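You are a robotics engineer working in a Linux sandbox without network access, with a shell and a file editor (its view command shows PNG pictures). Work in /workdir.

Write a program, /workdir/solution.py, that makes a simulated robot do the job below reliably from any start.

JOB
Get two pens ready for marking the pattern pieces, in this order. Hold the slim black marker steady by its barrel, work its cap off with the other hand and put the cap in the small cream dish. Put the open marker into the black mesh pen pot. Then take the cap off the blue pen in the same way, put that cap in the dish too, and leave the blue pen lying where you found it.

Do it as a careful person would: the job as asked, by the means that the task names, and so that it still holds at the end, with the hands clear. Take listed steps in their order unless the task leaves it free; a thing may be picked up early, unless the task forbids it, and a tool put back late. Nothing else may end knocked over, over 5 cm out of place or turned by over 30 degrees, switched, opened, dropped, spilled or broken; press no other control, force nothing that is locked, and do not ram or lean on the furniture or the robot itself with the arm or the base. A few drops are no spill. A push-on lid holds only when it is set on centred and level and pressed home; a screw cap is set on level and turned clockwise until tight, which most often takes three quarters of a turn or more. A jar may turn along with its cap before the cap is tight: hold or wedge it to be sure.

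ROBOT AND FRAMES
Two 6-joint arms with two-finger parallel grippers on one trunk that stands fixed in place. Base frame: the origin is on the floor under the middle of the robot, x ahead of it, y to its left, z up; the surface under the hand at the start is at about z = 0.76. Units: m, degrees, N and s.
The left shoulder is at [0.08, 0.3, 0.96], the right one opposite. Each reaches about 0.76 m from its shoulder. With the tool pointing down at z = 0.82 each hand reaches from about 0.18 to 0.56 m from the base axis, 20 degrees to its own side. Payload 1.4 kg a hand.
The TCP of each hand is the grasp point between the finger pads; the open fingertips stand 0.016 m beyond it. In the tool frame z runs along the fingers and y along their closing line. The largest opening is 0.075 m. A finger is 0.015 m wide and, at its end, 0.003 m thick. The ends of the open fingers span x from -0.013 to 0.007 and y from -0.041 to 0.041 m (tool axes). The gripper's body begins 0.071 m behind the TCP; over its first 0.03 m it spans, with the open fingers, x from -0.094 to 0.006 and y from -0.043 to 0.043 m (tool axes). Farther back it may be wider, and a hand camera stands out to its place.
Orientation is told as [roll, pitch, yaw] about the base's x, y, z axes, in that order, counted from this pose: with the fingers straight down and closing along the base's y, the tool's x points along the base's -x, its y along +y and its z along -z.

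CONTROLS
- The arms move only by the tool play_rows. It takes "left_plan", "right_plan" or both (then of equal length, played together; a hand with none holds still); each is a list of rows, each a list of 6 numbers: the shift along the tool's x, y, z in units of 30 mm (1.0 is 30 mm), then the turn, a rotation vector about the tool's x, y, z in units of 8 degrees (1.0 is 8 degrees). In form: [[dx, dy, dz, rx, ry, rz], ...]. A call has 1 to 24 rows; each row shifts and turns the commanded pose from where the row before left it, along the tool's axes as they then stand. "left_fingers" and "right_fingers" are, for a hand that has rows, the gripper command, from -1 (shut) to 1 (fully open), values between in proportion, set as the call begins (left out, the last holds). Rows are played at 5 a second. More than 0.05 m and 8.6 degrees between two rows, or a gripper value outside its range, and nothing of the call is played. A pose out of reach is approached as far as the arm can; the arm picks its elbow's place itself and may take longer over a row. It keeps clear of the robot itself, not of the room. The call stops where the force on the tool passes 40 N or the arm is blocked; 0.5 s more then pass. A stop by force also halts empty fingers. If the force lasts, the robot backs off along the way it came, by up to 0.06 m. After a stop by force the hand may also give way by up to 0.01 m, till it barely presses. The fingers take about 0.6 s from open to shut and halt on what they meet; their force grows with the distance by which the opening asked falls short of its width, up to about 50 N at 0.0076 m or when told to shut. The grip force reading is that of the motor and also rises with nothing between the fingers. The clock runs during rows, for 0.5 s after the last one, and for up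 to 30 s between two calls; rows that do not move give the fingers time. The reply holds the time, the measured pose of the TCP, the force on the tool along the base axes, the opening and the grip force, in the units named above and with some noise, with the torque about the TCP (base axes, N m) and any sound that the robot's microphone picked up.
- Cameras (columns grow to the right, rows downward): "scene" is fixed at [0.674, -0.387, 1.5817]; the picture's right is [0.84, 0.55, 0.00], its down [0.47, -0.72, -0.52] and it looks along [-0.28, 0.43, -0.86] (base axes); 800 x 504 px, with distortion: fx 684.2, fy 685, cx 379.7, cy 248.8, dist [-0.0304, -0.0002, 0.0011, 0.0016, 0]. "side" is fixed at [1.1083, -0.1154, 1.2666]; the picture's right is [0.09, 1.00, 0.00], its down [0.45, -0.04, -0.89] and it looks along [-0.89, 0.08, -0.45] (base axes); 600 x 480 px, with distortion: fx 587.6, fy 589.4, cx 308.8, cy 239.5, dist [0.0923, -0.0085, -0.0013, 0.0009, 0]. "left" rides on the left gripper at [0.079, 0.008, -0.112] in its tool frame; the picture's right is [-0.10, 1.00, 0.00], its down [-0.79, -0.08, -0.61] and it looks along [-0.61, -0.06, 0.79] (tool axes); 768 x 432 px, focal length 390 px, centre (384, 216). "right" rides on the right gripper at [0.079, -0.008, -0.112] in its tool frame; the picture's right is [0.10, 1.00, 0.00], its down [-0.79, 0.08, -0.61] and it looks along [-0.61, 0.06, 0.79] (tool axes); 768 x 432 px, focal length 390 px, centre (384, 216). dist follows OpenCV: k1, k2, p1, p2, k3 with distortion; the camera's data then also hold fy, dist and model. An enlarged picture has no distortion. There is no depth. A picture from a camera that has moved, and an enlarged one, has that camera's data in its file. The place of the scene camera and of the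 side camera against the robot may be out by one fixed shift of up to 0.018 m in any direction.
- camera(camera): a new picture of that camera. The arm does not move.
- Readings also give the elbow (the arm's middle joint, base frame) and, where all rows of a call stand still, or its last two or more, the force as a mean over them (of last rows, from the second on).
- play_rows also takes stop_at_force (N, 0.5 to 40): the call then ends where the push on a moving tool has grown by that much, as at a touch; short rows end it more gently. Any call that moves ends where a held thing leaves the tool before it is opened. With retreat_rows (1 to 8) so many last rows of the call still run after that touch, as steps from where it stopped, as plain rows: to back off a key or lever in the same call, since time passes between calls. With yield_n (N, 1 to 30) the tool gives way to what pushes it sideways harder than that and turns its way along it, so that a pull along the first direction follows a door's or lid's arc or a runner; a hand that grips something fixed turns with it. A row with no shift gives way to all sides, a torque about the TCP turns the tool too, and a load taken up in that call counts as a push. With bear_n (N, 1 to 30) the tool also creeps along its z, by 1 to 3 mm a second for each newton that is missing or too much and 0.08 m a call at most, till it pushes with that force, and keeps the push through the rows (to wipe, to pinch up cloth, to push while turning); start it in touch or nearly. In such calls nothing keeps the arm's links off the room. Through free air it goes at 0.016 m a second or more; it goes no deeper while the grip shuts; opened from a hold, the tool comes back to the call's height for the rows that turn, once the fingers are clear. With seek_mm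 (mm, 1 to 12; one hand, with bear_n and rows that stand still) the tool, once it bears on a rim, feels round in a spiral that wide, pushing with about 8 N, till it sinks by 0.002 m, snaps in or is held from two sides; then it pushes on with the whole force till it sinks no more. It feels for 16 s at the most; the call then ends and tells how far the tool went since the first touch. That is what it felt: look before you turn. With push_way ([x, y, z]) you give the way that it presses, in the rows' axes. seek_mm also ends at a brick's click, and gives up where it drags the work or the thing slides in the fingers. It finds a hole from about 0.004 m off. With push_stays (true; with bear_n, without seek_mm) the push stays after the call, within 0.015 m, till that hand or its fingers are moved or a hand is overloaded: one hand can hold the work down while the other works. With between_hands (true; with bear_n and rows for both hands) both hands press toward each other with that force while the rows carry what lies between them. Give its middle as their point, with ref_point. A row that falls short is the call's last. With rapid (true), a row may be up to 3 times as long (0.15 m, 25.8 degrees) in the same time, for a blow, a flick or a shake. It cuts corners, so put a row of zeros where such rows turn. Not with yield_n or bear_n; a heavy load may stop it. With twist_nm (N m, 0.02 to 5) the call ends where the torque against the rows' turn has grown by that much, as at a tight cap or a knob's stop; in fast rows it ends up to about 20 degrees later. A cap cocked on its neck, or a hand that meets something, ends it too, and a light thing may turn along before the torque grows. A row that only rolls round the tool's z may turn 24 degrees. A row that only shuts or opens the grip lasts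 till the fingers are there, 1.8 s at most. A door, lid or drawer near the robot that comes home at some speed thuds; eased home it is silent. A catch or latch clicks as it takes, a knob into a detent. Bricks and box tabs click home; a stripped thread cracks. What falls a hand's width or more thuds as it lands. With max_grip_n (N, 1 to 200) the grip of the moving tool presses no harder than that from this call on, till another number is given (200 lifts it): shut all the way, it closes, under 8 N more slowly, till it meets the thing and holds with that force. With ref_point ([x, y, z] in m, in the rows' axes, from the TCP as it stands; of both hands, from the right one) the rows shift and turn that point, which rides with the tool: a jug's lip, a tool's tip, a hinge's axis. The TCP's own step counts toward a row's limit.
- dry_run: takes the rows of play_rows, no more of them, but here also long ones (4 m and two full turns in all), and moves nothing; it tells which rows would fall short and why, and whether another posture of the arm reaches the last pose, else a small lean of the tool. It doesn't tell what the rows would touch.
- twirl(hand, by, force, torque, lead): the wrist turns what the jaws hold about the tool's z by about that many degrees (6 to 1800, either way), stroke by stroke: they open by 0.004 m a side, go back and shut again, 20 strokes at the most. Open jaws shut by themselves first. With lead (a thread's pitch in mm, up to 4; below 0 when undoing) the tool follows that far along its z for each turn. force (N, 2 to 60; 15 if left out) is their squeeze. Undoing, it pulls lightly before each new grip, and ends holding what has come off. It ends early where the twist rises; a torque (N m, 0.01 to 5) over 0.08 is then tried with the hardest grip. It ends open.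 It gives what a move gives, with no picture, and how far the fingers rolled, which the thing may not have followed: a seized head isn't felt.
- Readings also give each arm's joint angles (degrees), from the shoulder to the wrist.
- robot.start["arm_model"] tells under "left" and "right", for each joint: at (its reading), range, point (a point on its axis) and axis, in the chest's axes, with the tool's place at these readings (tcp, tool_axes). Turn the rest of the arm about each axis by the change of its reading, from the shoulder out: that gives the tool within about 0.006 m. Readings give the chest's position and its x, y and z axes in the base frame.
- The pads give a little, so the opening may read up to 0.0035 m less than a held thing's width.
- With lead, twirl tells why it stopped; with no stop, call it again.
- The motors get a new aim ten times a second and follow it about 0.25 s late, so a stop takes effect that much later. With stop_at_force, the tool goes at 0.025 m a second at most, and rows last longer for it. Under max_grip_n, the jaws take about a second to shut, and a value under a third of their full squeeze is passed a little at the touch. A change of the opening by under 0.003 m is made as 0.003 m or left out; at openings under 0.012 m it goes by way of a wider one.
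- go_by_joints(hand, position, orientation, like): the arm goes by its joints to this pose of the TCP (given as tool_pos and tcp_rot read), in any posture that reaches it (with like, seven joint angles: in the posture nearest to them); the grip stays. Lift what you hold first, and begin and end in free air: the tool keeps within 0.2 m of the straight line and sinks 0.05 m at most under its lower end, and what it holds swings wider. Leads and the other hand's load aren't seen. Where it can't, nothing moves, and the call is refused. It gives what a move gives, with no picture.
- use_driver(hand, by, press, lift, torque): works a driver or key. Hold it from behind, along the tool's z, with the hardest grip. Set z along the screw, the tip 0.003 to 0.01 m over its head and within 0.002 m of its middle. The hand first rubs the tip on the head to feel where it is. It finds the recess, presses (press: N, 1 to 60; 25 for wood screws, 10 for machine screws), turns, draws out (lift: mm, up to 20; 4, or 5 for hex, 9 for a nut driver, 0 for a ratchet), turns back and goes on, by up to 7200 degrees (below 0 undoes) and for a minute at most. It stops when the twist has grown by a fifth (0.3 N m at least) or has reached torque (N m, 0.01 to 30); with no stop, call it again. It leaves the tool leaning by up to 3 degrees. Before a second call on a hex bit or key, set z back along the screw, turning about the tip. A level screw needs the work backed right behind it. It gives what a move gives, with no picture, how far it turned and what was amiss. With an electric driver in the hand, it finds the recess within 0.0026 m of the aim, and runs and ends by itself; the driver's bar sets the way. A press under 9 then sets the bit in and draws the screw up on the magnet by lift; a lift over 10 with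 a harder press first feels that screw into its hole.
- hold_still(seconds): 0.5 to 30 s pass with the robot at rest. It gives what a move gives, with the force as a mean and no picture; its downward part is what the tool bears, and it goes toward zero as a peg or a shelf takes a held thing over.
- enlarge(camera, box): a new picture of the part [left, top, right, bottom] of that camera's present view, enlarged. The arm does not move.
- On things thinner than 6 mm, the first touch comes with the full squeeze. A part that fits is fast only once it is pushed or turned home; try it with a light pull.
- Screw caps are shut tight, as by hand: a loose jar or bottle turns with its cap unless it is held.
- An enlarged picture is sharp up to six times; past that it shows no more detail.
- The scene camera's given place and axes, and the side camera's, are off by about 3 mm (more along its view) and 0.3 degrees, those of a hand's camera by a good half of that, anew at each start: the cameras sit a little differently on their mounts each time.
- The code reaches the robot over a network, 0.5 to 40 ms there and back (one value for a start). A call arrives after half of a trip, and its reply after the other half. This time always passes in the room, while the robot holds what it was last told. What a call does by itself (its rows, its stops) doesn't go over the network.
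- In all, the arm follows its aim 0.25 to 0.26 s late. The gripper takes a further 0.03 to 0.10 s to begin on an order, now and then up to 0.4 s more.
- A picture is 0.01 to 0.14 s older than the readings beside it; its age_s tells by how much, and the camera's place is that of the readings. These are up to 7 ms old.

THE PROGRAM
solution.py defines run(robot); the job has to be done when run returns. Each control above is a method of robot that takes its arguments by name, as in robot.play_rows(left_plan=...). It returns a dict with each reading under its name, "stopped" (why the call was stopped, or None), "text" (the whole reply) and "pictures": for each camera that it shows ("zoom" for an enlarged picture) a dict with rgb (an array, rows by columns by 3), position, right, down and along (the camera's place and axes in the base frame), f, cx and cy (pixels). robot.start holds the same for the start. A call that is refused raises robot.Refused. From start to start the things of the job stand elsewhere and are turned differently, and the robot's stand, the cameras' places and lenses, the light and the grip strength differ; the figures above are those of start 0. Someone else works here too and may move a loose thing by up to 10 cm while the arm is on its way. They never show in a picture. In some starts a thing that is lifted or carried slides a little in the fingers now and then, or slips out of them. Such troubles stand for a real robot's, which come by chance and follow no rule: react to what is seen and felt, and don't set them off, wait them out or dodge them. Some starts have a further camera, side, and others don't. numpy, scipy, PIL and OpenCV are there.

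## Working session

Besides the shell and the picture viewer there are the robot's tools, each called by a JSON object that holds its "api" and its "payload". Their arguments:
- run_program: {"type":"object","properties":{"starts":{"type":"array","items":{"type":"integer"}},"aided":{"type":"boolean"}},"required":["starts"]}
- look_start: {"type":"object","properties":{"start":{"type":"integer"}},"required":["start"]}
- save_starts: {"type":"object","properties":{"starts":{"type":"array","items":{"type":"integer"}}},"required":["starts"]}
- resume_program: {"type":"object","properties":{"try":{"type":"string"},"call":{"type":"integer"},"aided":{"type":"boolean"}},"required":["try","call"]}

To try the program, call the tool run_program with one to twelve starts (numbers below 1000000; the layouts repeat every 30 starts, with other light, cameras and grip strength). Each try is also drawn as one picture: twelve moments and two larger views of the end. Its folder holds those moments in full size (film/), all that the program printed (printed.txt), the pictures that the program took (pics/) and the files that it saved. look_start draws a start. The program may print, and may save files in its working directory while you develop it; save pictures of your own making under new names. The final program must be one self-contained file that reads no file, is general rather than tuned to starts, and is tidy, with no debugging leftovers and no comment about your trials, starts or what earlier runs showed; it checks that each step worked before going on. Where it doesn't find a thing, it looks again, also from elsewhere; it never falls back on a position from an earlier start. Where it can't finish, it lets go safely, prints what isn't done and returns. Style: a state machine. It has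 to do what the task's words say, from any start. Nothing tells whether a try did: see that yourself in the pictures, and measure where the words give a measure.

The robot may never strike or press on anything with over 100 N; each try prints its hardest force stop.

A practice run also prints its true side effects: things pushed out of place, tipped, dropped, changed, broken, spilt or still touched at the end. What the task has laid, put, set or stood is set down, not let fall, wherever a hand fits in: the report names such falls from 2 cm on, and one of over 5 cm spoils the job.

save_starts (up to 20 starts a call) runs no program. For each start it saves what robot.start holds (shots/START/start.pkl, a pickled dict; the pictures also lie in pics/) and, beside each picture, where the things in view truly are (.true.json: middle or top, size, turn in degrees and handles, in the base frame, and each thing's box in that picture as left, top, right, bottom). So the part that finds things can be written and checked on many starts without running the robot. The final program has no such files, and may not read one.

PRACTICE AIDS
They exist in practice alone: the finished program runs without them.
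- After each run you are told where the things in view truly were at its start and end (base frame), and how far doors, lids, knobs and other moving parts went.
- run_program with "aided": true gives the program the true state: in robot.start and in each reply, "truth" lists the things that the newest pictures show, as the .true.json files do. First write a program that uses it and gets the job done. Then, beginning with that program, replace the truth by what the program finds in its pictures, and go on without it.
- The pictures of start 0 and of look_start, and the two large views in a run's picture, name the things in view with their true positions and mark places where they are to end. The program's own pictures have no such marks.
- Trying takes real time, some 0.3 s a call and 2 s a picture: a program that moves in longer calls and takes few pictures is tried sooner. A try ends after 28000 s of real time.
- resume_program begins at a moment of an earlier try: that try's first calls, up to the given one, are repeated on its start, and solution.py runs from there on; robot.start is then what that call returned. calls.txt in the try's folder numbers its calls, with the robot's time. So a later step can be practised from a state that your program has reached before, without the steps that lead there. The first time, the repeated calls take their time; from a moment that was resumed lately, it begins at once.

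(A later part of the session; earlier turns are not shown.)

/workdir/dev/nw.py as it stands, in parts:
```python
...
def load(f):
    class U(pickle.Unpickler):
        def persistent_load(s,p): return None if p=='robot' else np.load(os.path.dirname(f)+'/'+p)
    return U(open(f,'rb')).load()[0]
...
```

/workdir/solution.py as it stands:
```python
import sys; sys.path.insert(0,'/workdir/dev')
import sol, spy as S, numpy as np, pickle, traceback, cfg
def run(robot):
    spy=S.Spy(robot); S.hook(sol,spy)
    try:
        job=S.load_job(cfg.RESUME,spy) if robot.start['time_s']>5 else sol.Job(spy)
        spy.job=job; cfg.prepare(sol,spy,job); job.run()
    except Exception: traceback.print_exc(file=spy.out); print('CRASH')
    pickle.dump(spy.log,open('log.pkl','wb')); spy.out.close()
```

{"api": "run_program", "payload": {"starts": [86,90,91,92,93,94,95,96,97,98], "aided": true}}

```text
start 86: the program ran to its end; ended at 425 s after 281 calls; force stops 0; side effects: none; picture: runs/030_start86/film.png
truly, at the start (base frame, m): pattern marker middle [0.433, 0.097, 0.766], turned -90.0 degrees; button dish middle [0.329, -0.114, 0.776], turned -57.0 degrees; pen pot middle [0.532, -0.023, 0.809], turned -130.0 degrees; blue fabric pen middle [0.567, -0.143, 0.766], turned -90.0 degrees; pen cap middle [0.375, 0.095, 0.766], turned -90.0 degrees; pattern weight middle [0.64, 0.285, 0.775], turned -90.0 degrees; pen cap middle [0.625, -0.145, 0.766], turned -90.0 degrees; red fabric pen middle [0.687, -0.159, 0.766], turned -83.0 degrees; pattern weight middle [0.715, 0.287, 0.775], turned -70.0 degrees; pen cap middle [0.745, -0.155, 0.766], turned -83.0 degrees; pattern weight middle [0.79, 0.283, 0.775], turned -50.0 degrees; pocket welt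 piece middle [0.72, -0.07, 0.761], its own corners [[0.63, -0.02, 0.76], [0.63, -0.12, 0.76], [0.81, -0.12, 0.761], [0.81, -0.02, 0.76]], 100% lying open
truly, at the end (base frame, m): pattern marker middle [0.529, -0.018, 0.82], turned -108.0 degrees; button dish middle [0.332, -0.114, 0.776], turned -57.0 degrees; pen pot middle [0.532, -0.023, 0.809], turned -130.0 degrees; blue fabric pen middle [0.572, -0.133, 0.765], turned -93.0 degrees; pen cap middle [0.333, -0.129, 0.773], turned 85.0 degrees; pen cap middle [0.333, -0.103, 0.773], turned -67.0 degrees; pattern weight middle [0.64, 0.285, 0.775], turned -90.0 degrees; red fabric pen middle [0.687, -0.159, 0.766], turned -83.0 degrees; pattern weight middle [0.715, 0.287, 0.775], turned -70.0 degrees; pen cap middle [0.745, -0.155, 0.766], turned -83.0 degrees; pocket welt piece middle [0.72, -0.07, 0.761], its own corners [[0.63, -0.02, 0.76], [0.63, -0.12, 0.76], [0.81, -0.12, 0.761], [0.81, -0.02, 0.76]], 100% lying open; pattern weight middle [0.79, 0.283, 0.775], turned -50.0 degrees
Setback in JOIN_HANDS: a move ended early: stopped in row 7 (left hand): the held thing left the tool; the commanded pose is now the measured one
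The job is done.

start 90: the program ran to its end; ended at 354 s after 224 calls; force stops 0; side effects: none; picture: runs/030_start90/film.png
truly, at the start (base frame, m): pattern marker middle [0.587, 0.116, 0.766], turned -135.0 degrees; button dish middle [0.418, 0.05, 0.776], turned -64.0 degrees; pen pot middle [0.609, -0.04, 0.809], turned -73.0 degrees; blue fabric pen middle [0.512, -0.149, 0.766], turned -135.0 degrees; pen cap middle [0.551, -0.191, 0.766], turned -135.0 degrees; red fabric pen middle [0.586, -0.245, 0.766], turned -128.0 degrees; pen cap middle [0.544, 0.155, 0.766], turned -135.0 degrees; pen cap middle [0.629, -0.283, 0.766], turned -128.0 degrees; pocket welt piece middle [0.672, -0.205, 0.761], its own corners [[0.644, -0.106, 0.76], [0.573, -0.177, 0.76], [0.7, -0.304, 0.761], [0.771, -0.233, 0.76]], 100% lying open; steam iron middle [0.212, -0.614, 0.829], turned 164.0 degrees; interfacing offcut middle [0.544, -0.634, 0.766], its own corners [[0.537, -0.597, 0.766], [0.483, -0.653, 0.767], [0.559, -0.661, 0.766], [0.619, -0.645, 0.766]], 100% lying open
truly, at the end (base frame, m): pattern marker middle [0.605, -0.044, 0.82], turned 83.0 degrees; button dish middle [0.418, 0.048, 0.776], turned -63.0 degrees; pen pot middle [0.609, -0.04, 0.809], turned -73.0 degrees; blue fabric pen middle [0.512, -0.138, 0.765], turned -137.0 degrees; red fabric pen middle [0.586, -0.245, 0.766], turned -128.0 degrees; pen cap middle [0.629, -0.283, 0.766], turned -128.0 degrees; pen cap middle [0.424, 0.075, 0.773], turned -103.0 degrees; pen cap middle [0.412, 0.037, 0.773], turned -72.0 degrees; pocket welt piece middle [0.672, -0.205, 0.761], its own corners [[0.644, -0.106, 0.76], [0.573, -0.177, 0.76], [0.7, -0.304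, 0.761], [0.771, -0.233, 0.76]], 100% lying open; interfacing offcut middle [0.544, -0.634, 0.766], its own corners [[0.537, -0.597, 0.766], [0.483, -0.653, 0.767], [0.559, -0.661, 0.766], [0.619, -0.645, 0.766]], 100% lying open; steam iron middle [0.212, -0.614, 0.829], turned 164.0 degrees
truly, parts that move: spray button slides from 0 (shut) to 5 (open) mm: -0 at the start, -0 to -0 on the way, -0 at the end; steam slider slides from 0 (shut) to 10 (open) mm: 0 at the start, 0 to 0 on the way, 0 at the end; fill flap turns from 0 (shut) to 120 (open) degrees: -0 at the start, -0 to -0 on the way, -0 at the end; heat dial turns from 0 (shut) to 270 (open) degrees: 0 at the start, 0 to 0 on the way, 0 at the end
The job is done.

start 91: the program ran to its end; ended at 361 s after 232 calls; force stops 0; side effects: none; picture: runs/030_start91/film.png
truly, at the start (base frame, m): pattern marker middle [0.551, 0.152, 0.766], turned -135.0 degrees; button dish middle [0.378, 0.037, 0.776], turned 142.0 degrees; pen pot middle [0.619, 0.038, 0.809], turned -39.0 degrees; blue fabric pen middle [0.477, -0.113, 0.766], turned -135.0 degrees; pen cap middle [0.509, 0.191, 0.766], turned -135.0 degrees; red fabric pen middle [0.55, -0.209, 0.766], turned -128.0 degrees; pen cap middle [0.516, -0.156, 0.766], turned -135.0 degrees; pen cap middle [0.594, -0.247, 0.766], turned -128.0 degrees; pocket welt piece middle [0.636, -0.17, 0.761], its own corners [[0.608, -0.071, 0.76], [0.538, -0.141, 0.76], [0.665, -0.269, 0.761], [0.735, -0.198, 0.76]], 100% lying open; fill flap middle [0.247, -0.598, 0.857], turned to -0.0 degrees (shut 0.0, open 120.0); interfacing offcut middle [0.508, -0.599, 0.766], its own corners [[0.502, -0.562, 0.766], [0.448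, -0.618, 0.767], [0.524, -0.625, 0.766], [0.584, -0.61, 0.766]], 100% lying open; heat dial middle [0.17, -0.576, 0.836], turned to 0.0 degrees (shut 0.0, open 270.0); steam iron middle [0.177, -0.578, 0.829], turned 164.0 degrees
truly, at the end (base frame, m): pattern marker middle [0.617, 0.037, 0.819], turned 165.0 degrees; button dish middle [0.378, 0.037, 0.776], turned 142.0 degrees; pen pot middle [0.62, 0.038, 0.809], turned -39.0 degrees; blue fabric pen middle [0.483, -0.109, 0.765], turned -138.0 degrees; red fabric pen middle [0.55, -0.209, 0.766], turned -128.0 degrees; pen cap middle [0.594, -0.247, 0.766], turned -128.0 degrees; pen cap middle [0.379, 0.048, 0.773], turned -113.0 degrees; pocket welt piece middle [0.636, -0.17, 0.761], its own corners [[0.608, -0.071, 0.76], [0.538, -0.141, 0.76], [0.665, -0.269, 0.761], [0.735, -0.198, 0.76]], 100% lying open; pen cap middle [0.376, 0.019, 0.773], turned -126.0 degrees; fill flap middle [0.247, -0.598, 0.857], turned to -0.0 degrees (shut 0.0, open 120.0); interfacing offcut middle [0.508, -0.599, 0.766], its own corners [[0.502, -0.562, 0.766], [0.448, -0.618, 0.767], [0.524, -0.625, 0.766], [0.584, -0.61, 0.766]], 100% lying open; heat dial middle [0.17, -0.576, 0.836], turned to 0.0 degrees (shut 0.0, open 270.0); steam iron middle [0.177, -0.578, 0.829], turned 164.0 degrees
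truly, parts that move: fill flap turns from 0 (shut) to 120 (open) degrees: -0 at the start, -0 to -0 on the way, -0 at the end; heat dial turns from 0 (shut) to 270 (open) degrees: 0 at the start, 0 to 0 on the way, 0 at the end; steam slider slides from 0 (shut) to 10 (open) mm: 0 at the start, 0 to 0 on the way, 0 at the end; spray button slides from 0 (shut) to 5 (open) mm: -0 at the start, -0 to -0 on the way, -0 at the end; steam shot button slides from 0 (shut) to 5 (open) mm: -0 at the start, -0 to -0 on the way, -0 at the end
The job is done.

start 92: the program ran to its end; ended at 385 s after 237 calls; force stops 0; side effects: none; picture: runs/030_start92/film.png
truly, at the start (base frame, m): pattern marker middle [0.622, 0.081, 0.766], turned -135.0 degrees; button dish middle [0.424, -0.001, 0.776], turned -27.0 degrees; pen pot middle [0.565, -0.087, 0.809], turned 39.0 degrees; blue fabric pen middle [0.548, -0.184, 0.766], turned -135.0 degrees; pen cap middle [0.587, -0.227, 0.766], turned -135.0 degrees; red fabric pen middle [0.621, -0.28, 0.766], turned -128.0 degrees; pen cap middle [0.579, 0.12, 0.766], turned -135.0 degrees; pen cap middle [0.665, -0.318, 0.766], turned -128.0 degrees; pocket welt piece middle [0.707, -0.24, 0.761], its own corners [[0.679, -0.142, 0.76], [0.608, -0.212, 0.76], [0.735, -0.339, 0.761], [0.806, -0.269, 0.76]], 100% lying open; spray button middle [0.282, -0.65, 0.877], slid to -0.0 (shut 0.0, open 0.005); steam slider middle [0.301, -0.659, 0.866], slid to 0.0 (shut 0.0, open 0.01); fill flap middle [0.318, -0.669, 0.857], turned to -0.0 degrees (shut 0.0, open 120.0); heat dial middle [0.241, -0.647, 0.836], turned to 0.0 degrees (shut 0.0, open 270.0); steam shot button middle [0.278, -0.666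, 0.877], slid to -0.0 (shut 0.0, open 0.005); steam iron middle [0.247, -0.649, 0.829], turned 164.0 degrees; interfacing offcut middle [0.579, -0.67, 0.766], its own corners [[0.573, -0.633, 0.766], [0.519, -0.688, 0.767], [0.595, -0.696, 0.766], [0.655, -0.68, 0.766]], 100% lying open
truly, at the end (base frame, m): pattern marker middle [0.587, -0.137, 0.82], turned 4.0 degrees; button dish middle [0.423, -0.001, 0.776], turned -27.0 degrees; pen pot middle [0.595, -0.138, 0.809], turned 42.0 degrees; blue fabric pen middle [0.553, -0.177, 0.765], turned -137.0 degrees; red fabric pen middle [0.621, -0.28, 0.766], turned -128.0 degrees; pen cap middle [0.432, -0.015, 0.773], turned 90.0 degrees; pen cap middle [0.665, -0.318, 0.766], turned -128.0 degrees; pen cap middle [0.426, 0.011, 0.773], turned -106.0 degrees; pocket welt piece middle [0.707, -0.24, 0.761], its own corners [[0.679, -0.142, 0.76], [0.608, -0.212, 0.76], [0.735, -0.339, 0.761], [0.806, -0.269, 0.76]], 100% lying open; spray button middle [0.282, -0.65, 0.877], slid to -0.0 (shut 0.0, open 0.005); steam slider middle [0.301, -0.659, 0.866], slid to 0.0 (shut 0.0, open 0.01); fill flap middle [0.318, -0.669, 0.857], turned to -0.0 degrees (shut 0.0, open 120.0); heat dial middle [0.241, -0.647, 0.836], turned to 0.0 degrees (shut 0.0, open 270.0); steam shot button middle [0.278, -0.666, 0.877], slid to -0.0 (shut 0.0, open 0.005); steam iron middle [0.247, -0.649, 0.829], turned 164.0 degrees; interfacing offcut middle [0.579, -0.67, 0.766], its own corners [[0.573, -0.633, 0.766], [0.519, -0.688, 0.767], [0.595, -0.696, 0.766], [0.655, -0.68, 0.766]], 100% lying open
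truly, parts that move: spray button slides from 0 (shut) to 5 (open) mm: -0 at the start, -0 to -0 on the way, -0 at the end; steam slider slides from 0 (shut) to 10 (open) mm: 0 at the start, 0 to 0 on the way, 0 at the end; fill flap turns from 0 (shut) to 120 (open) degrees: -0 at the start, -0 to -0 on the way, -0 at the end; heat dial turns from 0 (shut) to 270 (open) degrees: 0 at the start, 0 to 0 on the way, 0 at the end; steam shot button slides from 0 (shut) to 5 (open) mm: -0 at the start, -0 to -0 on the way, -0 at the end
The job is done.

start 93: the program ran to its end; ended at 377 s after 240 calls; force stops 0; side effects: none; picture: runs/030_start93/film.png
truly, at the start (base frame, m): pattern marker middle [0.587, 0.116, 0.766], turned -135.0 degrees; button dish middle [0.38, 0.037, 0.776], turned -142.0 degrees; pen pot middle [0.574, -0.03, 0.809], turned 159.0 degrees; blue fabric pen middle [0.512, -0.149, 0.766], turned -135.0 degrees; pen cap middle [0.551, -0.191, 0.766], turned -135.0 degrees; red fabric pen middle [0.586, -0.245, 0.766], turned -128.0 degrees; pen cap middle [0.544, 0.155, 0.766], turned -135.0 degrees; pen cap middle [0.629, -0.283, 0.766], turned -128.0 degrees; pocket welt piece middle [0.672, -0.205, 0.761], its own corners [[0.644, -0.106, 0.76], [0.573, -0.177, 0.76], [0.7, -0.304, 0.761], [0.771, -0.233, 0.76]], 100% lying open; fill flap middle [0.283, -0.633, 0.857], turned to -0.0 degrees (shut 0.0, open 120.0); heat dial middle [0.205, -0.612, 0.836], turned to 0.0 degrees (shut 0.0, open 270.0); steam iron middle [0.212, -0.614, 0.829], turned 164.0 degrees; interfacing offcut middle [0.544, -0.634, 0.766], its own corners [[0.537, -0.597, 0.766], [0.483, -0.653, 0.767], [0.559, -0.661, 0.766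], [0.619, -0.645, 0.766]], 100% lying open
truly, at the end (base frame, m): pattern marker middle [0.572, -0.032, 0.819], turned -31.0 degrees; button dish middle [0.38, 0.037, 0.776], turned -142.0 degrees; pen pot middle [0.574, -0.03, 0.809], turned 159.0 degrees; blue fabric pen middle [0.513, -0.138, 0.765], turned -138.0 degrees; red fabric pen middle [0.586, -0.245, 0.766], turned -128.0 degrees; pen cap middle [0.629, -0.283, 0.766], turned -128.0 degrees; pen cap middle [0.382, 0.047, 0.773], turned -110.0 degrees; pen cap middle [0.373, 0.028, 0.773], turned -119.0 degrees; pocket welt piece middle [0.672, -0.205, 0.761], its own corners [[0.644, -0.106, 0.76], [0.573, -0.177, 0.76], [0.7, -0.304, 0.761], [0.771, -0.233, 0.76]], 100% lying open; fill flap middle [0.283, -0.633, 0.857], turned to -0.0 degrees (shut 0.0, open 120.0); heat dial middle [0.205, -0.612, 0.836], turned to 0.0 degrees (shut 0.0, open 270.0); steam iron middle [0.212, -0.614, 0.829], turned 164.0 degrees; interfacing offcut middle [0.544, -0.634, 0.766], its own corners [[0.537, -0.597, 0.766], [0.483, -0.653, 0.767], [0.559, -0.661, 0.766], [0.619, -0.645, 0.766]], 100% lying open
truly, parts that move: fill flap turns from 0 (shut) to 120 (open) degrees: -0 at the start, -0 to -0 on the way, -0 at the end; heat dial turns from 0 (shut) to 270 (open) degrees: 0 at the start, 0 to 0 on the way, 0 at the end; spray button slides from 0 (shut) to 5 (open) mm: -0 at the start, -0 to -0 on the way, -0 at the end; steam slider slides from 0 (shut) to 10 (open) mm: 0 at the start, 0 to 0 on the way, 0 at the end
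The job is done.

start 94: the program ran to its end; ended at 376 s after 246 calls; force stops 1, the hardest at 40 N; side effects: none; picture: runs/030_start94/film.png
truly, at the start (base frame, m): pattern marker middle [0.516, 0.116, 0.766], turned -135.0 degrees; button dish middle [0.383, 0.03, 0.776], turned -164.0 degrees; pen pot middle [0.48, -0.074, 0.809], turned -37.0 degrees; blue fabric pen middle [0.442, -0.149, 0.766], turned -135.0 degrees; red fabric pen middle [0.515, -0.245, 0.766], turned -128.0 degrees; pen cap middle [0.481, -0.191, 0.766], turned -135.0 degrees; pen cap middle [0.559, -0.283, 0.766], turned -128.0 degrees; pen cap middle [0.473, 0.155, 0.766], turned -135.0 degrees; pocket welt piece middle [0.601, -0.205, 0.761], its own corners [[0.573, -0.106, 0.76], [0.502, -0.177, 0.76], [0.629, -0.304, 0.761], [0.7, -0.233, 0.76]], 100% lying open
truly, at the end (base frame, m): pattern marker middle [0.502, -0.015, 0.828], turned -119.0 degrees; button dish middle [0.383, 0.029, 0.776], turned -164.0 degrees; pen pot middle [0.521, -0.013, 0.809], turned -37.0 degrees; blue fabric pen middle [0.451, -0.14, 0.765], turned -137.0 degrees; red fabric pen middle [0.515, -0.245, 0.766], turned -128.0 degrees; pen cap middle [0.559, -0.283, 0.766], turned -128.0 degrees; pocket welt piece middle [0.601, -0.205, 0.761], its own corners [[0.573, -0.106, 0.76], [0.502, -0.177, 0.76], [0.629, -0.304, 0.761], [0.7, -0.233, 0.76]], 100% lying open; pen cap middle [0.391, 0.055, 0.773], turned -109.0 degrees; pen cap middle [0.382, 0.018, 0.773], turned -49.0 degrees; interfacing offcut middle [0.473, -0.634, 0.766], its own corners [[0.467, -0.597, 0.766], [0.413, -0.653, 0.767], [0.489, -0.661, 0.766], [0.548, -0.645, 0.766]], 100%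 lying open; pattern weight middle [0.795, 0.103, 0.775], turned -135.0 degrees
truly, parts that move: steam slider slides from 0 (shut) to 10 (open) mm: 0 at the start, 0 to 0 on the way, 0 at the end; fill flap turns from 0 (shut) to 120 (open) degrees: -0 at the start, -0 to -0 on the way, -0 at the end; spray button slides from 0 (shut) to 5 (open) mm: -0 at the start, -0 to -0 on the way, -0 at the end; steam shot button slides from 0 (shut) to 5 (open) mm: -0 at the start, -0 to -0 on the way, -0 at the end; heat dial turns from 0 (shut) to 270 (open) degrees: 0 at the start, 0 to 0 on the way, 0 at the end
The job is done.

start 95: the program ran to its end; ended at 367 s after 244 calls; force stops 0; side effects: none; picture: runs/030_start95/film.png
truly, at the start (base frame, m): pattern marker middle [0.587, 0.046, 0.766], turned -135.0 degrees; button dish middle [0.427, -0.074, 0.776], turned -161.0 degrees; pen pot middle [0.615, -0.093, 0.809], turned -141.0 degrees; blue fabric pen middle [0.512, -0.219, 0.766], turned -135.0 degrees; pen cap middle [0.551, -0.262, 0.766], turned -135.0 degrees; red fabric pen middle [0.586, -0.315, 0.766], turned -128.0 degrees; pen cap middle [0.629, -0.353, 0.766], turned -128.0 degrees; pen cap middle [0.544, 0.085, 0.766], turned -135.0 degrees; pocket welt piece middle [0.672, -0.276, 0.761], its own corners [[0.644, -0.177, 0.76], [0.573, -0.247, 0.76], [0.7, -0.375, 0.761], [0.771, -0.304, 0.76]], 100% lying open; steam iron middle [0.212, -0.684, 0.829], turned 164.0 degrees; interfacing offcut middle [0.544, -0.705, 0.766], its own corners [[0.537, -0.668, 0.766], [0.483, -0.724, 0.767], [0.559, -0.731, 0.766], [0.619, -0.716, 0.766]], 100% lying open
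truly, at the end (base frame, m): pattern marker middle [0.61, -0.093, 0.82], turned -5.0 degrees; button dish middle [0.43, -0.072, 0.776], turned -161.0 degrees; pen pot middle [0.616, -0.093, 0.809], turned -141.0 degrees; blue fabric pen middle [0.521, -0.214, 0.765], turned -137.0 degrees; red fabric pen middle [0.586, -0.315, 0.766], turned -128.0 degrees; pen cap middle [0.416, -0.088, 0.773], turned 56.0 degrees; pen cap middle [0.629, -0.353, 0.766], turned -128.0 degrees; pen cap middle [0.434, -0.06, 0.773], turned 68.0 degrees; pocket welt piece middle [0.672, -0.276, 0.761], its own corners [[0.644, -0.177, 0.76], [0.573, -0.247, 0.76], [0.7, -0.375, 0.761], [0.771, -0.304, 0.76]], 100% lying open; steam iron middle [0.212, -0.684, 0.829], turned 164.0 degrees; interfacing offcut middle [0.544, -0.705, 0.766], its own corners [[0.537, -0.668, 0.766], [0.483, -0.724, 0.767], [0.559, -0.731, 0.766], [0.619, -0.716, 0.766]], 100% lying open
truly, parts that move: spray button slides from 0 (shut) to 5 (open) mm: -0 at the start, -0 to -0 on the way, -0 at the end; steam slider slides from 0 (shut) to 10 (open) mm: 0 at the start, 0 to 0 on the way, 0 at the end; fill flap turns from 0 (shut) to 120 (open) degrees: -0 at the start, -0 to -0 on the way, -0 at the end; heat dial turns from 0 (shut) to 270 (open) degrees: 0 at the start, 0 to 0 on the way, 0 at the end
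The job is done.

start 96: the program ran to its end; ended at 435 s after 283 calls; force stops 0; side effects: none; picture: runs/030_start96/film.png
truly, at the start (base frame, m): pattern marker middle [0.657, 0.116, 0.766], turned -135.0 degrees; button dish middle [0.477, 0.059, 0.776], turned -31.0 degrees; pen pot middle [0.757, 0.004, 0.809], turned 131.0 degrees; blue fabric pen middle [0.583, -0.149, 0.766], turned -135.0 degrees; pen cap middle [0.622, -0.191, 0.766], turned -135.0 degrees; red fabric pen middle [0.656, -0.245, 0.766], turned -128.0 degrees; pen cap middle [0.615, 0.155, 0.766], turned -135.0 degrees; spray button middle [0.317, -0.615, 0.877], slid to -0.0 (shut 0.0, open 0.005); pen cap middle [0.7, -0.283, 0.766], turned -128.0 degrees; steam slider middle [0.336, -0.623, 0.866], slid to 0.0 (shut 0.0, open 0.01); heat dial middle [0.276, -0.612, 0.836], turned to 0.0 degrees (shut 0.0, open 270.0); steam shot button middle [0.313, -0.63, 0.877], slid to -0.0 (shut 0.0, open 0.005); steam iron middle [0.283, -0.614, 0.829], turned 164.0 degrees; pocket welt piece middle [0.742, -0.205, 0.761], its own corners [[0.714, -0.106, 0.76], [0.644, -0.177, 0.76], [0.771, -0.304, 0.761], [0.841, -0.233, 0.76]], 100% lying open; interfacing offcut middle [0.614, -0.634, 0.766], its own corners [[0.608, -0.597, 0.766], [0.554, -0.653, 0.767], [0.63, -0.661, 0.766], [0.69, -0.645, 0.766]], 100% lying open
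truly, at the end (base frame, m): pattern marker middle [0.753, 0.004, 0.819], turned -43.0 degrees; button dish middle [0.477, 0.059, 0.776], turned -31.0 degrees; pen pot middle [0.756, 0.004, 0.809], turned 131.0 degrees; blue fabric pen middle [0.593, -0.143, 0.765], turned -137.0 degrees; pen cap middle [0.481, 0.066, 0.773], turned -106.0 degrees; red fabric pen middle [0.656, -0.245, 0.766], turned -128.0 degrees; pen cap middle [0.469, 0.038, 0.773], turned 38.0 degrees; pen cap middle [0.7, -0.283, 0.766], turned -128.0 degrees; spray button middle [0.317, -0.615, 0.877], slid to -0.0 (shut 0.0, open 0.005); steam slider middle [0.336, -0.623, 0.866], slid to 0.0 (shut 0.0, open 0.01); heat dial middle [0.276, -0.612, 0.836], turned to 0.0 degrees (shut 0.0, open 270.0); steam shot button middle [0.313, -0.63, 0.877], slid to -0.0 (shut 0.0, open 0.005); steam iron middle [0.283, -0.614, 0.829], turned 164.0 degrees; pocket welt piece middle [0.742, -0.205, 0.761], its own corners [[0.714, -0.106, 0.76], [0.644, -0.177, 0.76], [0.771, -0.304, 0.761], [0.841, -0.233, 0.76]], 100% lying open; interfacing offcut middle [0.614, -0.634, 0.766], its own corners [[0.608, -0.597, 0.766], [0.554, -0.653, 0.767], [0.63, -0.661, 0.766], [0.69, -0.645, 0.766]], 100% lying open
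truly, parts that move: spray button slides from 0 (shut) to 5 (open) mm: -0 at the start, -0 to -0 on the way, -0 at the end; steam slider slides from 0 (shut) to 10 (open) mm: 0 at the start, 0 to 0 on the way, 0 at the end; heat dial turns from 0 (shut) to 270 (open) degrees: 0 at the start, 0 to 0 on the way, 0 at the end; steam shot button slides from 0 (shut) to 5 (open) mm: -0 at the start, -0 to -0 on the way, -0 at the end; fill flap turns from 0 (shut) to 120 (open) degrees: -0 at the start, -0 to -0 on the way, -0 at the end
The job is done.

start 97: the program ran to its end; ended at 376 s after 231 calls; force stops 0; side effects: none; picture: runs/030_start97/film.png
truly, at the start (base frame, m): pattern marker middle [0.551, 0.081, 0.766], turned -135.0 degrees; button dish middle [0.332, -0.02, 0.776], turned 74.0 degrees; pen pot middle [0.501, -0.071, 0.809], turned 76.0 degrees; blue fabric pen middle [0.477, -0.184, 0.766], turned -135.0 degrees; pen cap middle [0.516, -0.227, 0.766], turned -135.0 degrees; red fabric pen middle [0.55, -0.28, 0.766], turned -128.0 degrees; pen cap middle [0.594, -0.318, 0.766], turned -128.0 degrees; pen cap middle [0.509, 0.12, 0.766], turned -135.0 degrees; pocket welt piece middle [0.636, -0.24, 0.761], its own corners [[0.608, -0.142, 0.76], [0.538, -0.212, 0.76], [0.665, -0.339, 0.761], [0.735, -0.269, 0.76]], 100% lying open; steam iron middle [0.177, -0.649, 0.829], turned 164.0 degrees
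truly, at the end (base frame, m): pattern marker middle [0.497, -0.071, 0.82], turned -156.0 degrees; button dish middle [0.334, -0.017, 0.776], turned 76.0 degrees; pen pot middle [0.501, -0.067, 0.809], turned 78.0 degrees; blue fabric pen middle [0.488, -0.177, 0.765], turned -135.0 degrees; red fabric pen middle [0.55, -0.28, 0.766], turned -128.0 degrees; pen cap middle [0.594, -0.318, 0.766], turned -128.0 degrees; pocket welt piece middle [0.636, -0.24, 0.761], its own corners [[0.608, -0.142, 0.76], [0.538, -0.212, 0.76], [0.665, -0.339, 0.761], [0.735, -0.269, 0.76]], 100% lying open; pen cap middle [0.329, -0.039, 0.773], turned 45.0 degrees; pen cap middle [0.338, -0.01, 0.773], turned 69.0 degrees; interfacing offcut middle [0.508, -0.67, 0.766], its own corners [[0.502, -0.633, 0.766], [0.448, -0.688, 0.767], [0.524, -0.696, 0.766], [0.584, -0.68, 0.766]], 100% lying open; steam iron middle [0.177, -0.649, 0.829], turned 164.0 degrees
truly, parts that move: steam slider slides from 0 (shut) to 10 (open) mm: 0 at the start, 0 to 0 on the way, 0 at the end; spray button slides from 0 (shut) to 5 (open) mm: -0 at the start, -0 to -0 on the way, -0 at the end; fill flap turns from 0 (shut) to 120 (open) degrees: -0 at the start, -0 to -0 on the way, -0 at the end; heat dial turns from 0 (shut) to 270 (open) degrees: 0 at the start, 0 to 0 on the way, 0 at the end
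The job is done.

start 98: the program ran to its end; ended at 405 s after 252 calls; force stops 0; side effects: none; picture: runs/030_start98/film.png
truly, at the start (base frame, m): pattern marker middle [0.622, 0.081, 0.766], turned -135.0 degrees; button dish middle [0.45, 0.065, 0.776], turned -34.0 degrees; pen pot middle [0.661, -0.08, 0.809], turned 162.0 degrees; blue fabric pen middle [0.548, -0.184, 0.766], turned -135.0 degrees; pen cap middle [0.587, -0.227, 0.766], turned -135.0 degrees; red fabric pen middle [0.621, -0.28, 0.766], turned -128.0 degrees; pen cap middle [0.579, 0.12, 0.766], turned -135.0 degrees; pen cap middle [0.665, -0.318, 0.766], turned -128.0 degrees; pocket welt piece middle [0.707, -0.24, 0.761], its own corners [[0.679, -0.142, 0.76], [0.608, -0.212, 0.76], [0.735, -0.339, 0.761], [0.806, -0.269, 0.76]], 100% lying open; steam iron middle [0.247, -0.649, 0.829], turned 164.0 degrees; interfacing offcut middle [0.579, -0.67, 0.766], its own corners [[0.573, -0.633, 0.766], [0.519, -0.688, 0.767], [0.595, -0.696, 0.766], [0.655, -0.68, 0.766]], 100% lying open
truly, at the end (base frame, m): pattern marker middle [0.657, -0.084, 0.82], turned 115.0 degrees; button dish middle [0.45, 0.065, 0.776], turned -34.0 degrees; pen pot middle [0.661, -0.08, 0.809], turned 162.0 degrees; blue fabric pen middle [0.549, -0.188, 0.765], turned 44.0 degrees; red fabric pen middle [0.621, -0.28, 0.766], turned -128.0 degrees; pen cap middle [0.453, 0.074, 0.773], turned -106.0 degrees; pen cap middle [0.45, 0.048, 0.773], turned -64.0 degrees; pen cap middle [0.665, -0.318, 0.766], turned -128.0 degrees; pocket welt piece middle [0.707, -0.24, 0.761], its own corners [[0.679, -0.142, 0.76], [0.608, -0.212, 0.76], [0.735, -0.339, 0.761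], [0.806, -0.269, 0.76]], 100% lying open; steam iron middle [0.247, -0.649, 0.829], turned 164.0 degrees
truly, parts that move: spray button slides from 0 (shut) to 5 (open) mm: -0 at the start, -0 to -0 on the way, -0 at the end; steam slider slides from 0 (shut) to 10 (open) mm: 0 at the start, 0 to 0 on the way, 0 at the end; fill flap turns from 0 (shut) to 120 (open) degrees: -0 at the start, -0 to -0 on the way, -0 at the end; heat dial turns from 0 (shut) to 270 (open) degrees: 0 at the start, 0 to 0 on the way, 0 at the end
The job is done.
```

```bash
cd /workdir; cp dev/final_v2.py solution.py; python3 dev/sm.py 30
```

```text
##### 030_start98
  SURVEY [5] find red pen 0.87 [173.6 -4.6 -0.1]
  SURVEY [18] learn left change [ 0.8 -1.8 -1.2] resid [-0.1 -0.4 0.3]
  SURVEY [37] find red pen 0.84 [169.9 -6.9 -5.1]
  SURVEY [42] find red pen 0.82 [169.5 -7.4 -5.1]
  SURVEY [45] find red pen 0.88 [170.3 -10.8 -5.1]
  SURVEY [46] find red pen 0.69 [80.2 5. -5.1]
  SURVEY [49] find red pen 0.27 [103.2 7.8 -5.1]
  FETCH_PEN [51] grip left (0.06, 0.062) 0
  POT_BARREL [138] find open black marker 0.76 [-126.7 -56. 54.4]
  POT_BARREL [140] in pot 10.0
  FETCH_PEN [141] grip left (-0.028, -0.048) 3
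  FETCH_PEN [158] again blue pen [ 4.7 -5.7]
  JOIN_HANDS [169] held slide 0.0 pivot 0.6 err [ 5.1 0.2 -5.5]
  JOIN_HANDS [173] held slide 0.1 pivot 9.9 err [ 8.9 4.1 -3.5]
  JOIN_HANDS [178] held slide 8.2 pivot 2.9 err [-0.1 1.4 0.2]
  RETURN_BAR [231] again open blue pen [-15.9 9.8]
  CHECK_ALL [241] find open black marker 0.77 [-127.2 -56.7 54.4]
  CHECK_ALL [243] in pot 10.0
  CHECK_ALL [245] in dish blue None
  CHECK_ALL [251] in dish blue None
  CHECK_ALL [252] PRINT The job is done.
##### 030_start91
  FETCH_PEN [38] grip left (0.06, 0.062) 0
  POT_BARREL [121] find open black marker 0.76 [129.5 143.9 53.4]
  POT_BARREL [123] in pot 10.0
  FETCH_PEN [124] grip left (-0.028, -0.048) 3
  CHECK_ALL [227] find open black marker 0.70 [ 56.2 239.2 53.4]
  CHECK_ALL [229] in pot 10.0
  CHECK_ALL [232] PRINT The job is done.
##### 030_start94
  SURVEY [12] MOVED pen pot [41. 61. 0.] 0.0
  FETCH_PEN [38] grip left (0.06, 0.062) 0
  POT_BARREL [129] find open black marker 0.75 [ 62.9 230. 62.4]
  POT_BARREL [131] in pot 10.0
  FETCH_PEN [132] grip left (-0.028, -0.048) 3
  FETCH_PEN [162] shut left 0.0089 tips 2.8 shift [ 0.8 -0.1 0.1]
  JOIN_HANDS [169] held slide -0.1 pivot 0.3 err [3. 3.2 6.8]
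  JOIN_HANDS [174] held slide -0.0 pivot 8.5 err [0.3 2.3 1. ]
  DISH_CAP [195] learn right change [-0.1 0.3 0.2] resid [ 0.9 1.1 -3.6]
  DISH_CAP [197] in dish black [-66.8 4.3]
  DISH_CAP [202] unsettled right [ 4.7 5.9 -7.2] tol 3.0
  DISH_CAP [202] let go blue pen's cap ends z [25.7 25.9]
  DISH_CAP [203] STOP stopped in row 1 (right hand): the force on the tool passed its limit at 40 N (the readings are from after the stop); the commanded pose is now the measured on
  CHECK_ALL [241] find open black marker 0.79 [ 62.9 229.9 62.4]
  CHECK_ALL [243] in pot 10.0
  CHECK_ALL [246] PRINT The job is done.
##### 030_start90
  FETCH_PEN [38] grip left (0.06, 0.062) 0
  POT_BARREL [122] find open black marker 0.78 [85.5 95.7 54.4]
  POT_BARREL [124] in pot 10.0
  FETCH_PEN [125] grip left (-0.028, -0.048) 3
  JOIN_HANDS [160] learn right change [-1.4 0.6 -2.5] resid [-0.3 0.4 -0.4]
  RETURN_BAR [199] learn right change [-0. -0.1 -0.2] resid [-2.7 -1.4 -2.1]
  CHECK_ALL [219] find open black marker 0.72 [-100.8 -387.9 54.4]
  CHECK_ALL [221] in pot 10.0
  CHECK_ALL [224] PRINT The job is done.
##### 030_start86
  SURVEY [18] learn left change [ 2.7 -0.9 -1.6] resid [ 0.4 -0.2 0.2]
  FETCH_PEN [38] grip left (-0.048, -0.04) 0
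  JOIN_HANDS [66] STOP stopped in row 7 (left hand): the held thing left the tool; the commanded pose is now the measured one 0.0 0.03
  JOIN_HANDS [67] PRINT Setback in JOIN_HANDS: a move ended early: stopped in row 7 (left hand): the held thing left the tool; the commanded pose is now the measured one
  FETCH_PEN [74] grip right (0.06, 0.062) 0
  POT_BARREL [164] find open black marker 0.88 [ -95.6 -146.9 54.4]
  POT_BARREL [166] in pot 10.0
  FETCH_PEN [167] grip right (-0.028, -0.048) 3
  DISH_CAP [231] learn left change [-0.1 0.7 -0.9] resid [ 1. 1.3 -2.8]
  RETURN_BAR [256] again red pen [17.4 1.4]
  CHECK_ALL [276] find open black marker 0.86 [ -95.4 -144.4 54.4]
  CHECK_ALL [278] in pot 10.0
  CHECK_ALL [281] PRINT The job is done.
##### 030_start96
  SURVEY [5] find red pen 0.88 [183.2 5.1 -0.1]
  SURVEY [37] find red pen 0.89 [175.8 -0.1 -5.1]
  SURVEY [42] find red pen 0.90 [181.6 6.4 -5.1]
  SURVEY [45] find red pen 0.97 [203.4 23.7 -5.1]
  FETCH_PEN [47] grip left (0.06, 0.062) 0
  FETCH_BARR [126] grip right (-0.048, -0.04) 0
  FETCH_BARR [137] find red pen 0.29 [122.1 34.3 -5.1]
  FETCH_BARR [137] find red pen 0.29 [137.7 41.3 -5.1]
  FETCH_BARR [137] again red pen None
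  POT_BARREL [180] find open black marker 0.89 [-62. 0.7 53.4]
  POT_BARREL [182] in pot 10.0
  FETCH_PEN [183] grip right (-0.028, -0.048) 0
  FETCH_PEN [194] again red pen [ 8.9 -7.4]
  FETCH_PEN [207] shut right 0.0091 tips 2.2 shift [ 0.9 -4.6 -0.1]
  JOIN_HANDS [225] unsettled left [ 2.4 -1.3 3.7] tol 1.5
  CHECK_ALL [278] find open black marker 0.69 [174.6 247.5 53.4]
  CHECK_ALL [280] in pot 10.0
  CHECK_ALL [283] PRINT The job is done.
##### 030_start95
  SURVEY [18] learn left change [ 1.1 -1.9 -0.9] resid [-0.1 -0.8 0.2]
  FETCH_PEN [38] grip left (0.06, 0.062) 0
  FETCH_PEN [66] shut left 0.0117 tips 2.6 shift [ 0.6 -0.6 -0. ]
  POT_BARREL [118] held slide 6.5 pivot -0.6 err [ 3.5 -0.8 4.5]
  POT_BARREL [123] learn left change [ 0.3 0.2 -0.6] resid [ 2.3 2. -0.1]
  POT_BARREL [136] find open black marker 0.75 [-37.3 233.5 54.4]
  POT_BARREL [138] in pot 10.0
  FETCH_PEN [139] grip right (-0.028, -0.048) 3
  JOIN_HANDS [177] learn left failed
  CHECK_ALL [239] find open black marker 0.74 [203.2 214.4 54.4]
  CHECK_ALL [241] in pot 10.0
  CHECK_ALL [244] PRINT The job is done.
##### 030_start93
  FETCH_PEN [38] grip left (0.06, 0.062) 0
  FETCH_PEN [54] unsettled left [ 1.9 -2.5 3.8] tol 1.5
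  POT_BARREL [114] held slide 9.4 pivot -0.3 err [6.1 1.8 3.5]
  POT_BARREL [122] held slide 0.4 pivot -0.3 err [5.9 0.8 3.3]
  POT_BARREL [133] find open black marker 0.57 [167.9 205.5 53.4]
  POT_BARREL [135] in pot 10.0
  FETCH_PEN [136] grip left (-0.028, -0.048) 3
  CHECK_ALL [235] find open black marker 0.83 [-175.6 -42.5 53.4]
  CHECK_ALL [237] in pot 10.0
  CHECK_ALL [240] PRINT The job is done.
##### 030_start92
  SURVEY [12] MOVED pen pot [ 29. -52. 0.] 3.0
  FETCH_PEN [38] grip left (0.06, 0.062) 0
  FETCH_PEN [66] shut left 0.0117 tips 2.8 shift [-0.4 -2.6 -0.1]
  POT_BARREL [107] held slide 5.5 pivot -0.6 err [5.4 2. 3.5]
  POT_BARREL [125] find open black marker 0.90 [-189.7 -110.8 54.4]
  POT_BARREL [127] in pot 10.0
  FETCH_PEN [134] grip right (-0.028, -0.048) 0
  FETCH_PEN [145] find red pen 0.26 [110.8 -32. -5.1]
  FETCH_PEN [145] find red pen 0.24 [111.5 31.7 -5.1]
  FETCH_PEN [145] again red pen None
  JOIN_HANDS [176] unsettled left [1.2 0.4 3.7] tol 1.5
  RETURN_BAR [215] held slide 12.1 pivot -1.7 err [10.1 -0.3 2.7]
  RETURN_BAR [215] find red pen 0.57 [-13.2 12.1 -0.1]
  RETURN_BAR [215] find red pen 0.28 [112. 35.1 -5.1]
  RETURN_BAR [215] again red pen None
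  RETURN_BAR [224] again open blue pen [ 8.2 -7.1]
  CHECK_ALL [232] find open black marker 0.90 [-191.8 -112.7 54.4]
  CHECK_ALL [234] in pot 10.0
  CHECK_ALL [237] PRINT The job is done.
##### 030_start97
  FETCH_PEN [38] grip left (0.06, 0.062) 0
  FETCH_PEN [54] unsettled left [-0. -1.3 3.4] tol 1.5
  JOIN_HANDS [72] learn right change [-0.6 -0.7 -2.2] resid [ 0.8 -0.6 -0.7]
  POT_BARREL [122] MOVED pen pot [0. 4. 0.] 2.0
  POT_BARREL [126] find open black marker 0.73 [ 26.3 207.8 54.4]
  POT_BARREL [128] in pot 10.0
  FETCH_PEN [129] grip right (-0.028, -0.048) 3
  JOIN_HANDS [159] learn left change [ 0.1 0. -0. ] resid [1.5 2.1 3.2]
  DISH_CAP [185] learn left change [ 0.1 -0.5 -0. ] resid [ 0.7 -2.4 -2.1]
  RETURN_BAR [208] learn left change [ 0.1 0.1 -0.2] resid [ 0.7 -3. 1.7]
  CHECK_ALL [226] find open black marker 0.75 [ 29.2 204.6 54.4]
  CHECK_ALL [228] in pot 10.0
  CHECK_ALL [231] PRINT The job is done.
```

View /workdir/runs/030_start94/film.png

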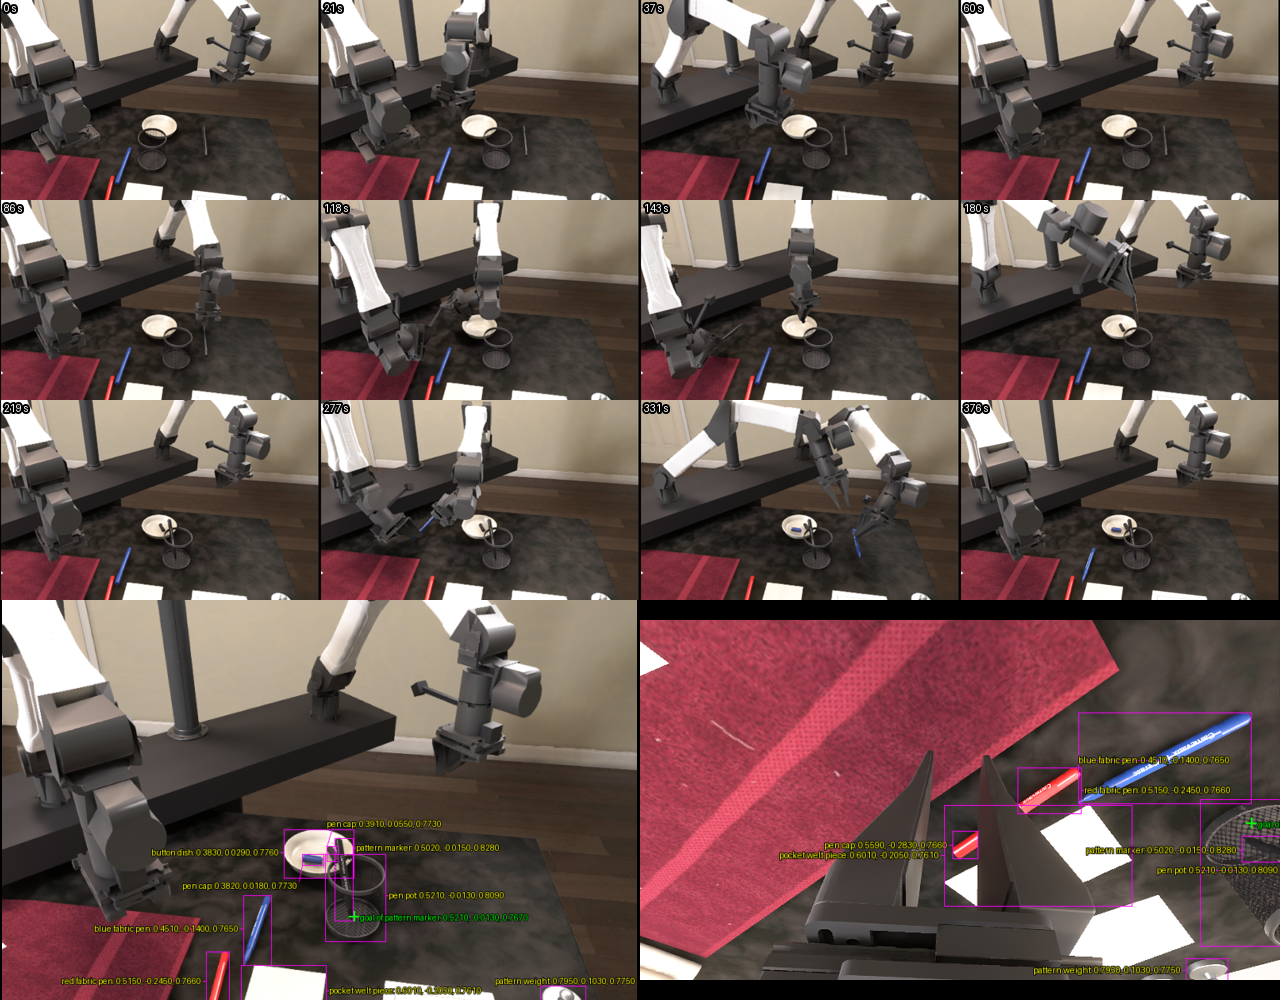

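```bash
cd /workdir/dev; grep -n "def find_in_dish" -A42 src/e_find.py; ls ../runs/030_start94/v19* ../runs/030_start98/v2[45]*; cat sv.py; python3 - <<'EOF'
import pickle,numpy as np
log=pickle.load(open('/workdir/runs/030_start94/log.pkl','rb'))
for n,name,k,r in log:
    if 197<=n<=208 and name in('play_rows','go_by_joints'): print(n,name,len(k.get('right_plan',[])),r['right_tool_pos'],r['right_wrist_force'],r['right_gripper_width'])
EOF
sed -n '/^\[190\]/,/^\[212\]/p' ../runs/030_start94/dbg.txt | cut -c1-150
```

```text
284:def find_in_dish(view, dish, cap):
285-    """The pose of a cap that shows against the inside of the dish, or None."""
286-    grid = plane_grid(dish, DISH_RADIUS + 0.02, 0.001, TABLE + DISH_FLOOR + CAP_RADIUS)
287-    rgb, mask = view.flat(grid)
288-    through_rim = view.ground(view.project(grid), TABLE + DISH_HEIGHT)
289-    inside = (mask > 0) & (length(through_rim[..., :2] - dish[:2]) < DISH_RADIUS - 0.006)
290-    if not inside.any():
291-        return None
292-    white = np.percentile(rgb[inside], 60, axis=0)
293-    dark = rgb[..., 0] < 0.5 * white[0]
294-    spots = inside & dark & (likeness(rgb, cap.colour) > 0.5)
295-    spots = cv2.morphologyEx(spots.astype(np.uint8), cv2.MORPH_CLOSE, np.ones((4, 4)))
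296-    labels = cv2.connectedComponents(cv2.morphologyEx(spots, cv2.MORPH_OPEN, np.ones((5, 5))))[1]
297-    areas = np.bincount(labels.ravel())
298-    points = grid[(labels > 0) & (areas[labels] > 60)]
299-    if len(points) < 130:
300-        return None
301-    middle = points.mean(0)
302-    axis = np.linalg.svd(points - middle, full_matrices=False)[2][0]
303-    return Rod(middle - cap.middle * axis, axis)
304-
305-
306-def stripe_gauge(view, pot):
307-    """A function that tells, for pens that stand in the pot, how great a length of each shows in
308-    a view: by its two edges, and as a smooth stripe across the mesh."""
309-    scale = view.focal / length(pot + POT_HEIGHT * UP - view.position)
310-    down, right = slopes(view.rgb, *[max(0.6, 0.0003 * scale)] * 2)
311-    tensor = blur(np.stack([right * right, down * down, right * down], -1).sum(2), 0.001 * scale)
312-    quiet = np.median(tensor[..., :2]) + 1e-6
313-    rings = [view.project(ring_points(pot, POT_RADIUS - 0.002, height)) for height in (0.005, POT_HEIGHT - 0.002)]
314-    clear = cv2.polylines(view.clear.copy(), np.round(rings).astype(np.int32), True, 0, int(0.005 * scale) + 1)
315-    layers = np.dstack([tensor, clear])
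316-
317-    def gauge(foot, axis):
318-        points = foot + np.arange(0.03, NIB - REAR, 0.005)[:, None] * axis
319-        rays = unit(view.position - points)
320-        side = np.cross(rays, axis)
321-        depth = TABLE + POT_HEIGHT - points[..., 2]
322-        at_rim = points + rays * (depth / rays[..., 2])[..., None]
323-        in_sight = (depth < 0) | (length((at_rim - pot)[..., :2]) < POT_RADIUS - 0.004)
324-        x, y = np.moveaxis(unit(view.project(points + 0.001 * axis) - view.project(points)), -1, 0)
325-        xx, yy, xy, seen = np.moveaxis([[view.sample(layers, points + way * offset * unit(side)) for way in (-1, 1)]
326-                                        for offset in (0.0025, BARREL_RADIUS, 0.009)], -1, 0)
../runs/030_start94/v190_zoom.pkl
../runs/030_start94/v195_right.pkl
../runs/030_start94/v196_zoom.pkl
../runs/030_start94/v197_zoom.pkl
../runs/030_start98/v241_over.pkl
../runs/030_start98/v242_zoom.pkl
../runs/030_start98/v243_zoom.pkl
../runs/030_start98/v244_zoom.pkl
../runs/030_start98/v245_zoom.pkl
../runs/030_start98/v248_left.pkl
../runs/030_start98/v249_zoom.pkl
../runs/030_start98/v250_zoom.pkl
../runs/030_start98/v252_zoom.pkl
from tl import *
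import sys
ims=[]
for a in sys.argv[3:]:
    if ':' in a: run='/workdir/runs/%03d_start%d'%tuple(map(int,a.split(':'))); continue
    f=min(glob.glob(run+'/v*.pkl'),key=lambda f:abs(int(f.split('/')[-1][1:4])-int(a))); d=load(f); im=show(d['v'])
    for A in d['arms'].values():
        if A['load']:
            for u in d['v'].project(Rod(*A['load'][2:4]).out_of(*A['pose']).at(A['load'][1])): cv2.circle(im,(int(u[0]),int(u[1])),2,(0,255,0),-1)
    im=im if im.shape[1]==768 else cv2.resize(im,(686,432))
    im=np.pad(im[:432],((0,0),(0,768-im.shape[1]),(0,0))); cv2.putText(im,f[14:-4],(5,25),0,.7,(0,255,255),2); ims.append(im)
cv2.imwrite('/workdir/dev/v.png',mont(ims,int(sys.argv[1]),float(sys.argv[2])))
198 play_rows 7 [0.3813, 0.03, 0.7961] [0.6, 1.7, 6.9] 0.0119
199 play_rows 1 [0.3804, 0.0264, 0.7945] [1.4, 2.8, 9.5] 0.0119
200 play_rows 1 [0.3783, 0.0217, 0.7914] [-3.5, -4.0, 10.3] 0.0119
201 play_rows 1 [0.3785, 0.0218, 0.7917] [3.7, 3.5, 9.1] 0.0119
202 play_rows 1 [0.3778, 0.0222, 0.7915] [-5.3, -5.5, 8.8] 0.0119
203 play_rows 2 [0.3787, 0.0236, 0.7858] [1.1, 0.1, -0.4] 0.0219
204 go_by_joints 0 [0.3786, 0.0237, 0.7859] [-1.0, 0.0, 0.6] 0.0219
205 play_rows 2 [0.3787, 0.0237, 0.7859] [0.1, -1.2, 0.9] 0.0219
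206 play_rows 6 [0.3808, 0.0271, 0.8318] [-3.6, -3.7, -3.2] 0.0219
[190]   dish_plan 1.0 [47. 60. 60. 58. -2.  2.]
[195]   learn right change [-0.1  0.3  0.2] resid [ 0.9  1.1 -3.6]
[197]   in dish black [-66.8   4.3]
[197]   dish_plan 1.0 [47. 60. 60. 58. -1.  5.]
[197]   dish_plan 1.0 [47. 60. 59. 59. -2.  5.]
[202]   unsettled right [ 4.7  5.9 -7.2] tol 3.0
[202]   let go blue pen's cap ends z [25.7 25.9]
[203] STOP stopped in row 1 (right hand): the force on the tool passed its limit at 40 N (the readings are from after the stop); the commanded pose is
[210]   in dish blue [ 0.5 -9.2]
[211] == RETURN_BARREL 324s
[216]   held slide -0.8 pivot -1.0 err [0.8 0.7 2.5]
[216]   goal_plan 0.3 [-50.  53.  76.  21.   4.  -2.]
[225]   held slide -0.3 pivot -0.0 err [ 0.3 -0.2  1.6]
[225]   again red pen [ 0.3 -0.1]
[225]   goal_plan 0.4 [-49.  53.  76.  20.   1.  -4.]
[226]   let go open blue pen ends z [7.7 9. ]
[232]   again open blue pen [2.8 2.1]
[232] == CHECK_ALL 362s
[236]   in dish black [  0.5 -21.4]
[241]   find open black marker 0.79 [ 62.9 229.9  62.4]
[243]   in pot 10.0
[245]   in dish blue [-2.9 -8.1]
[246]   find open blue pen 2.31 [-1.5  0.7 -0.6]
[246] PRINT The job is done.
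```

```bash
cd /workdir/dev; python3 sv.py 3 0.6 30:94 190 195 196 30:98 244 248 249
```

```text
(no output)
```

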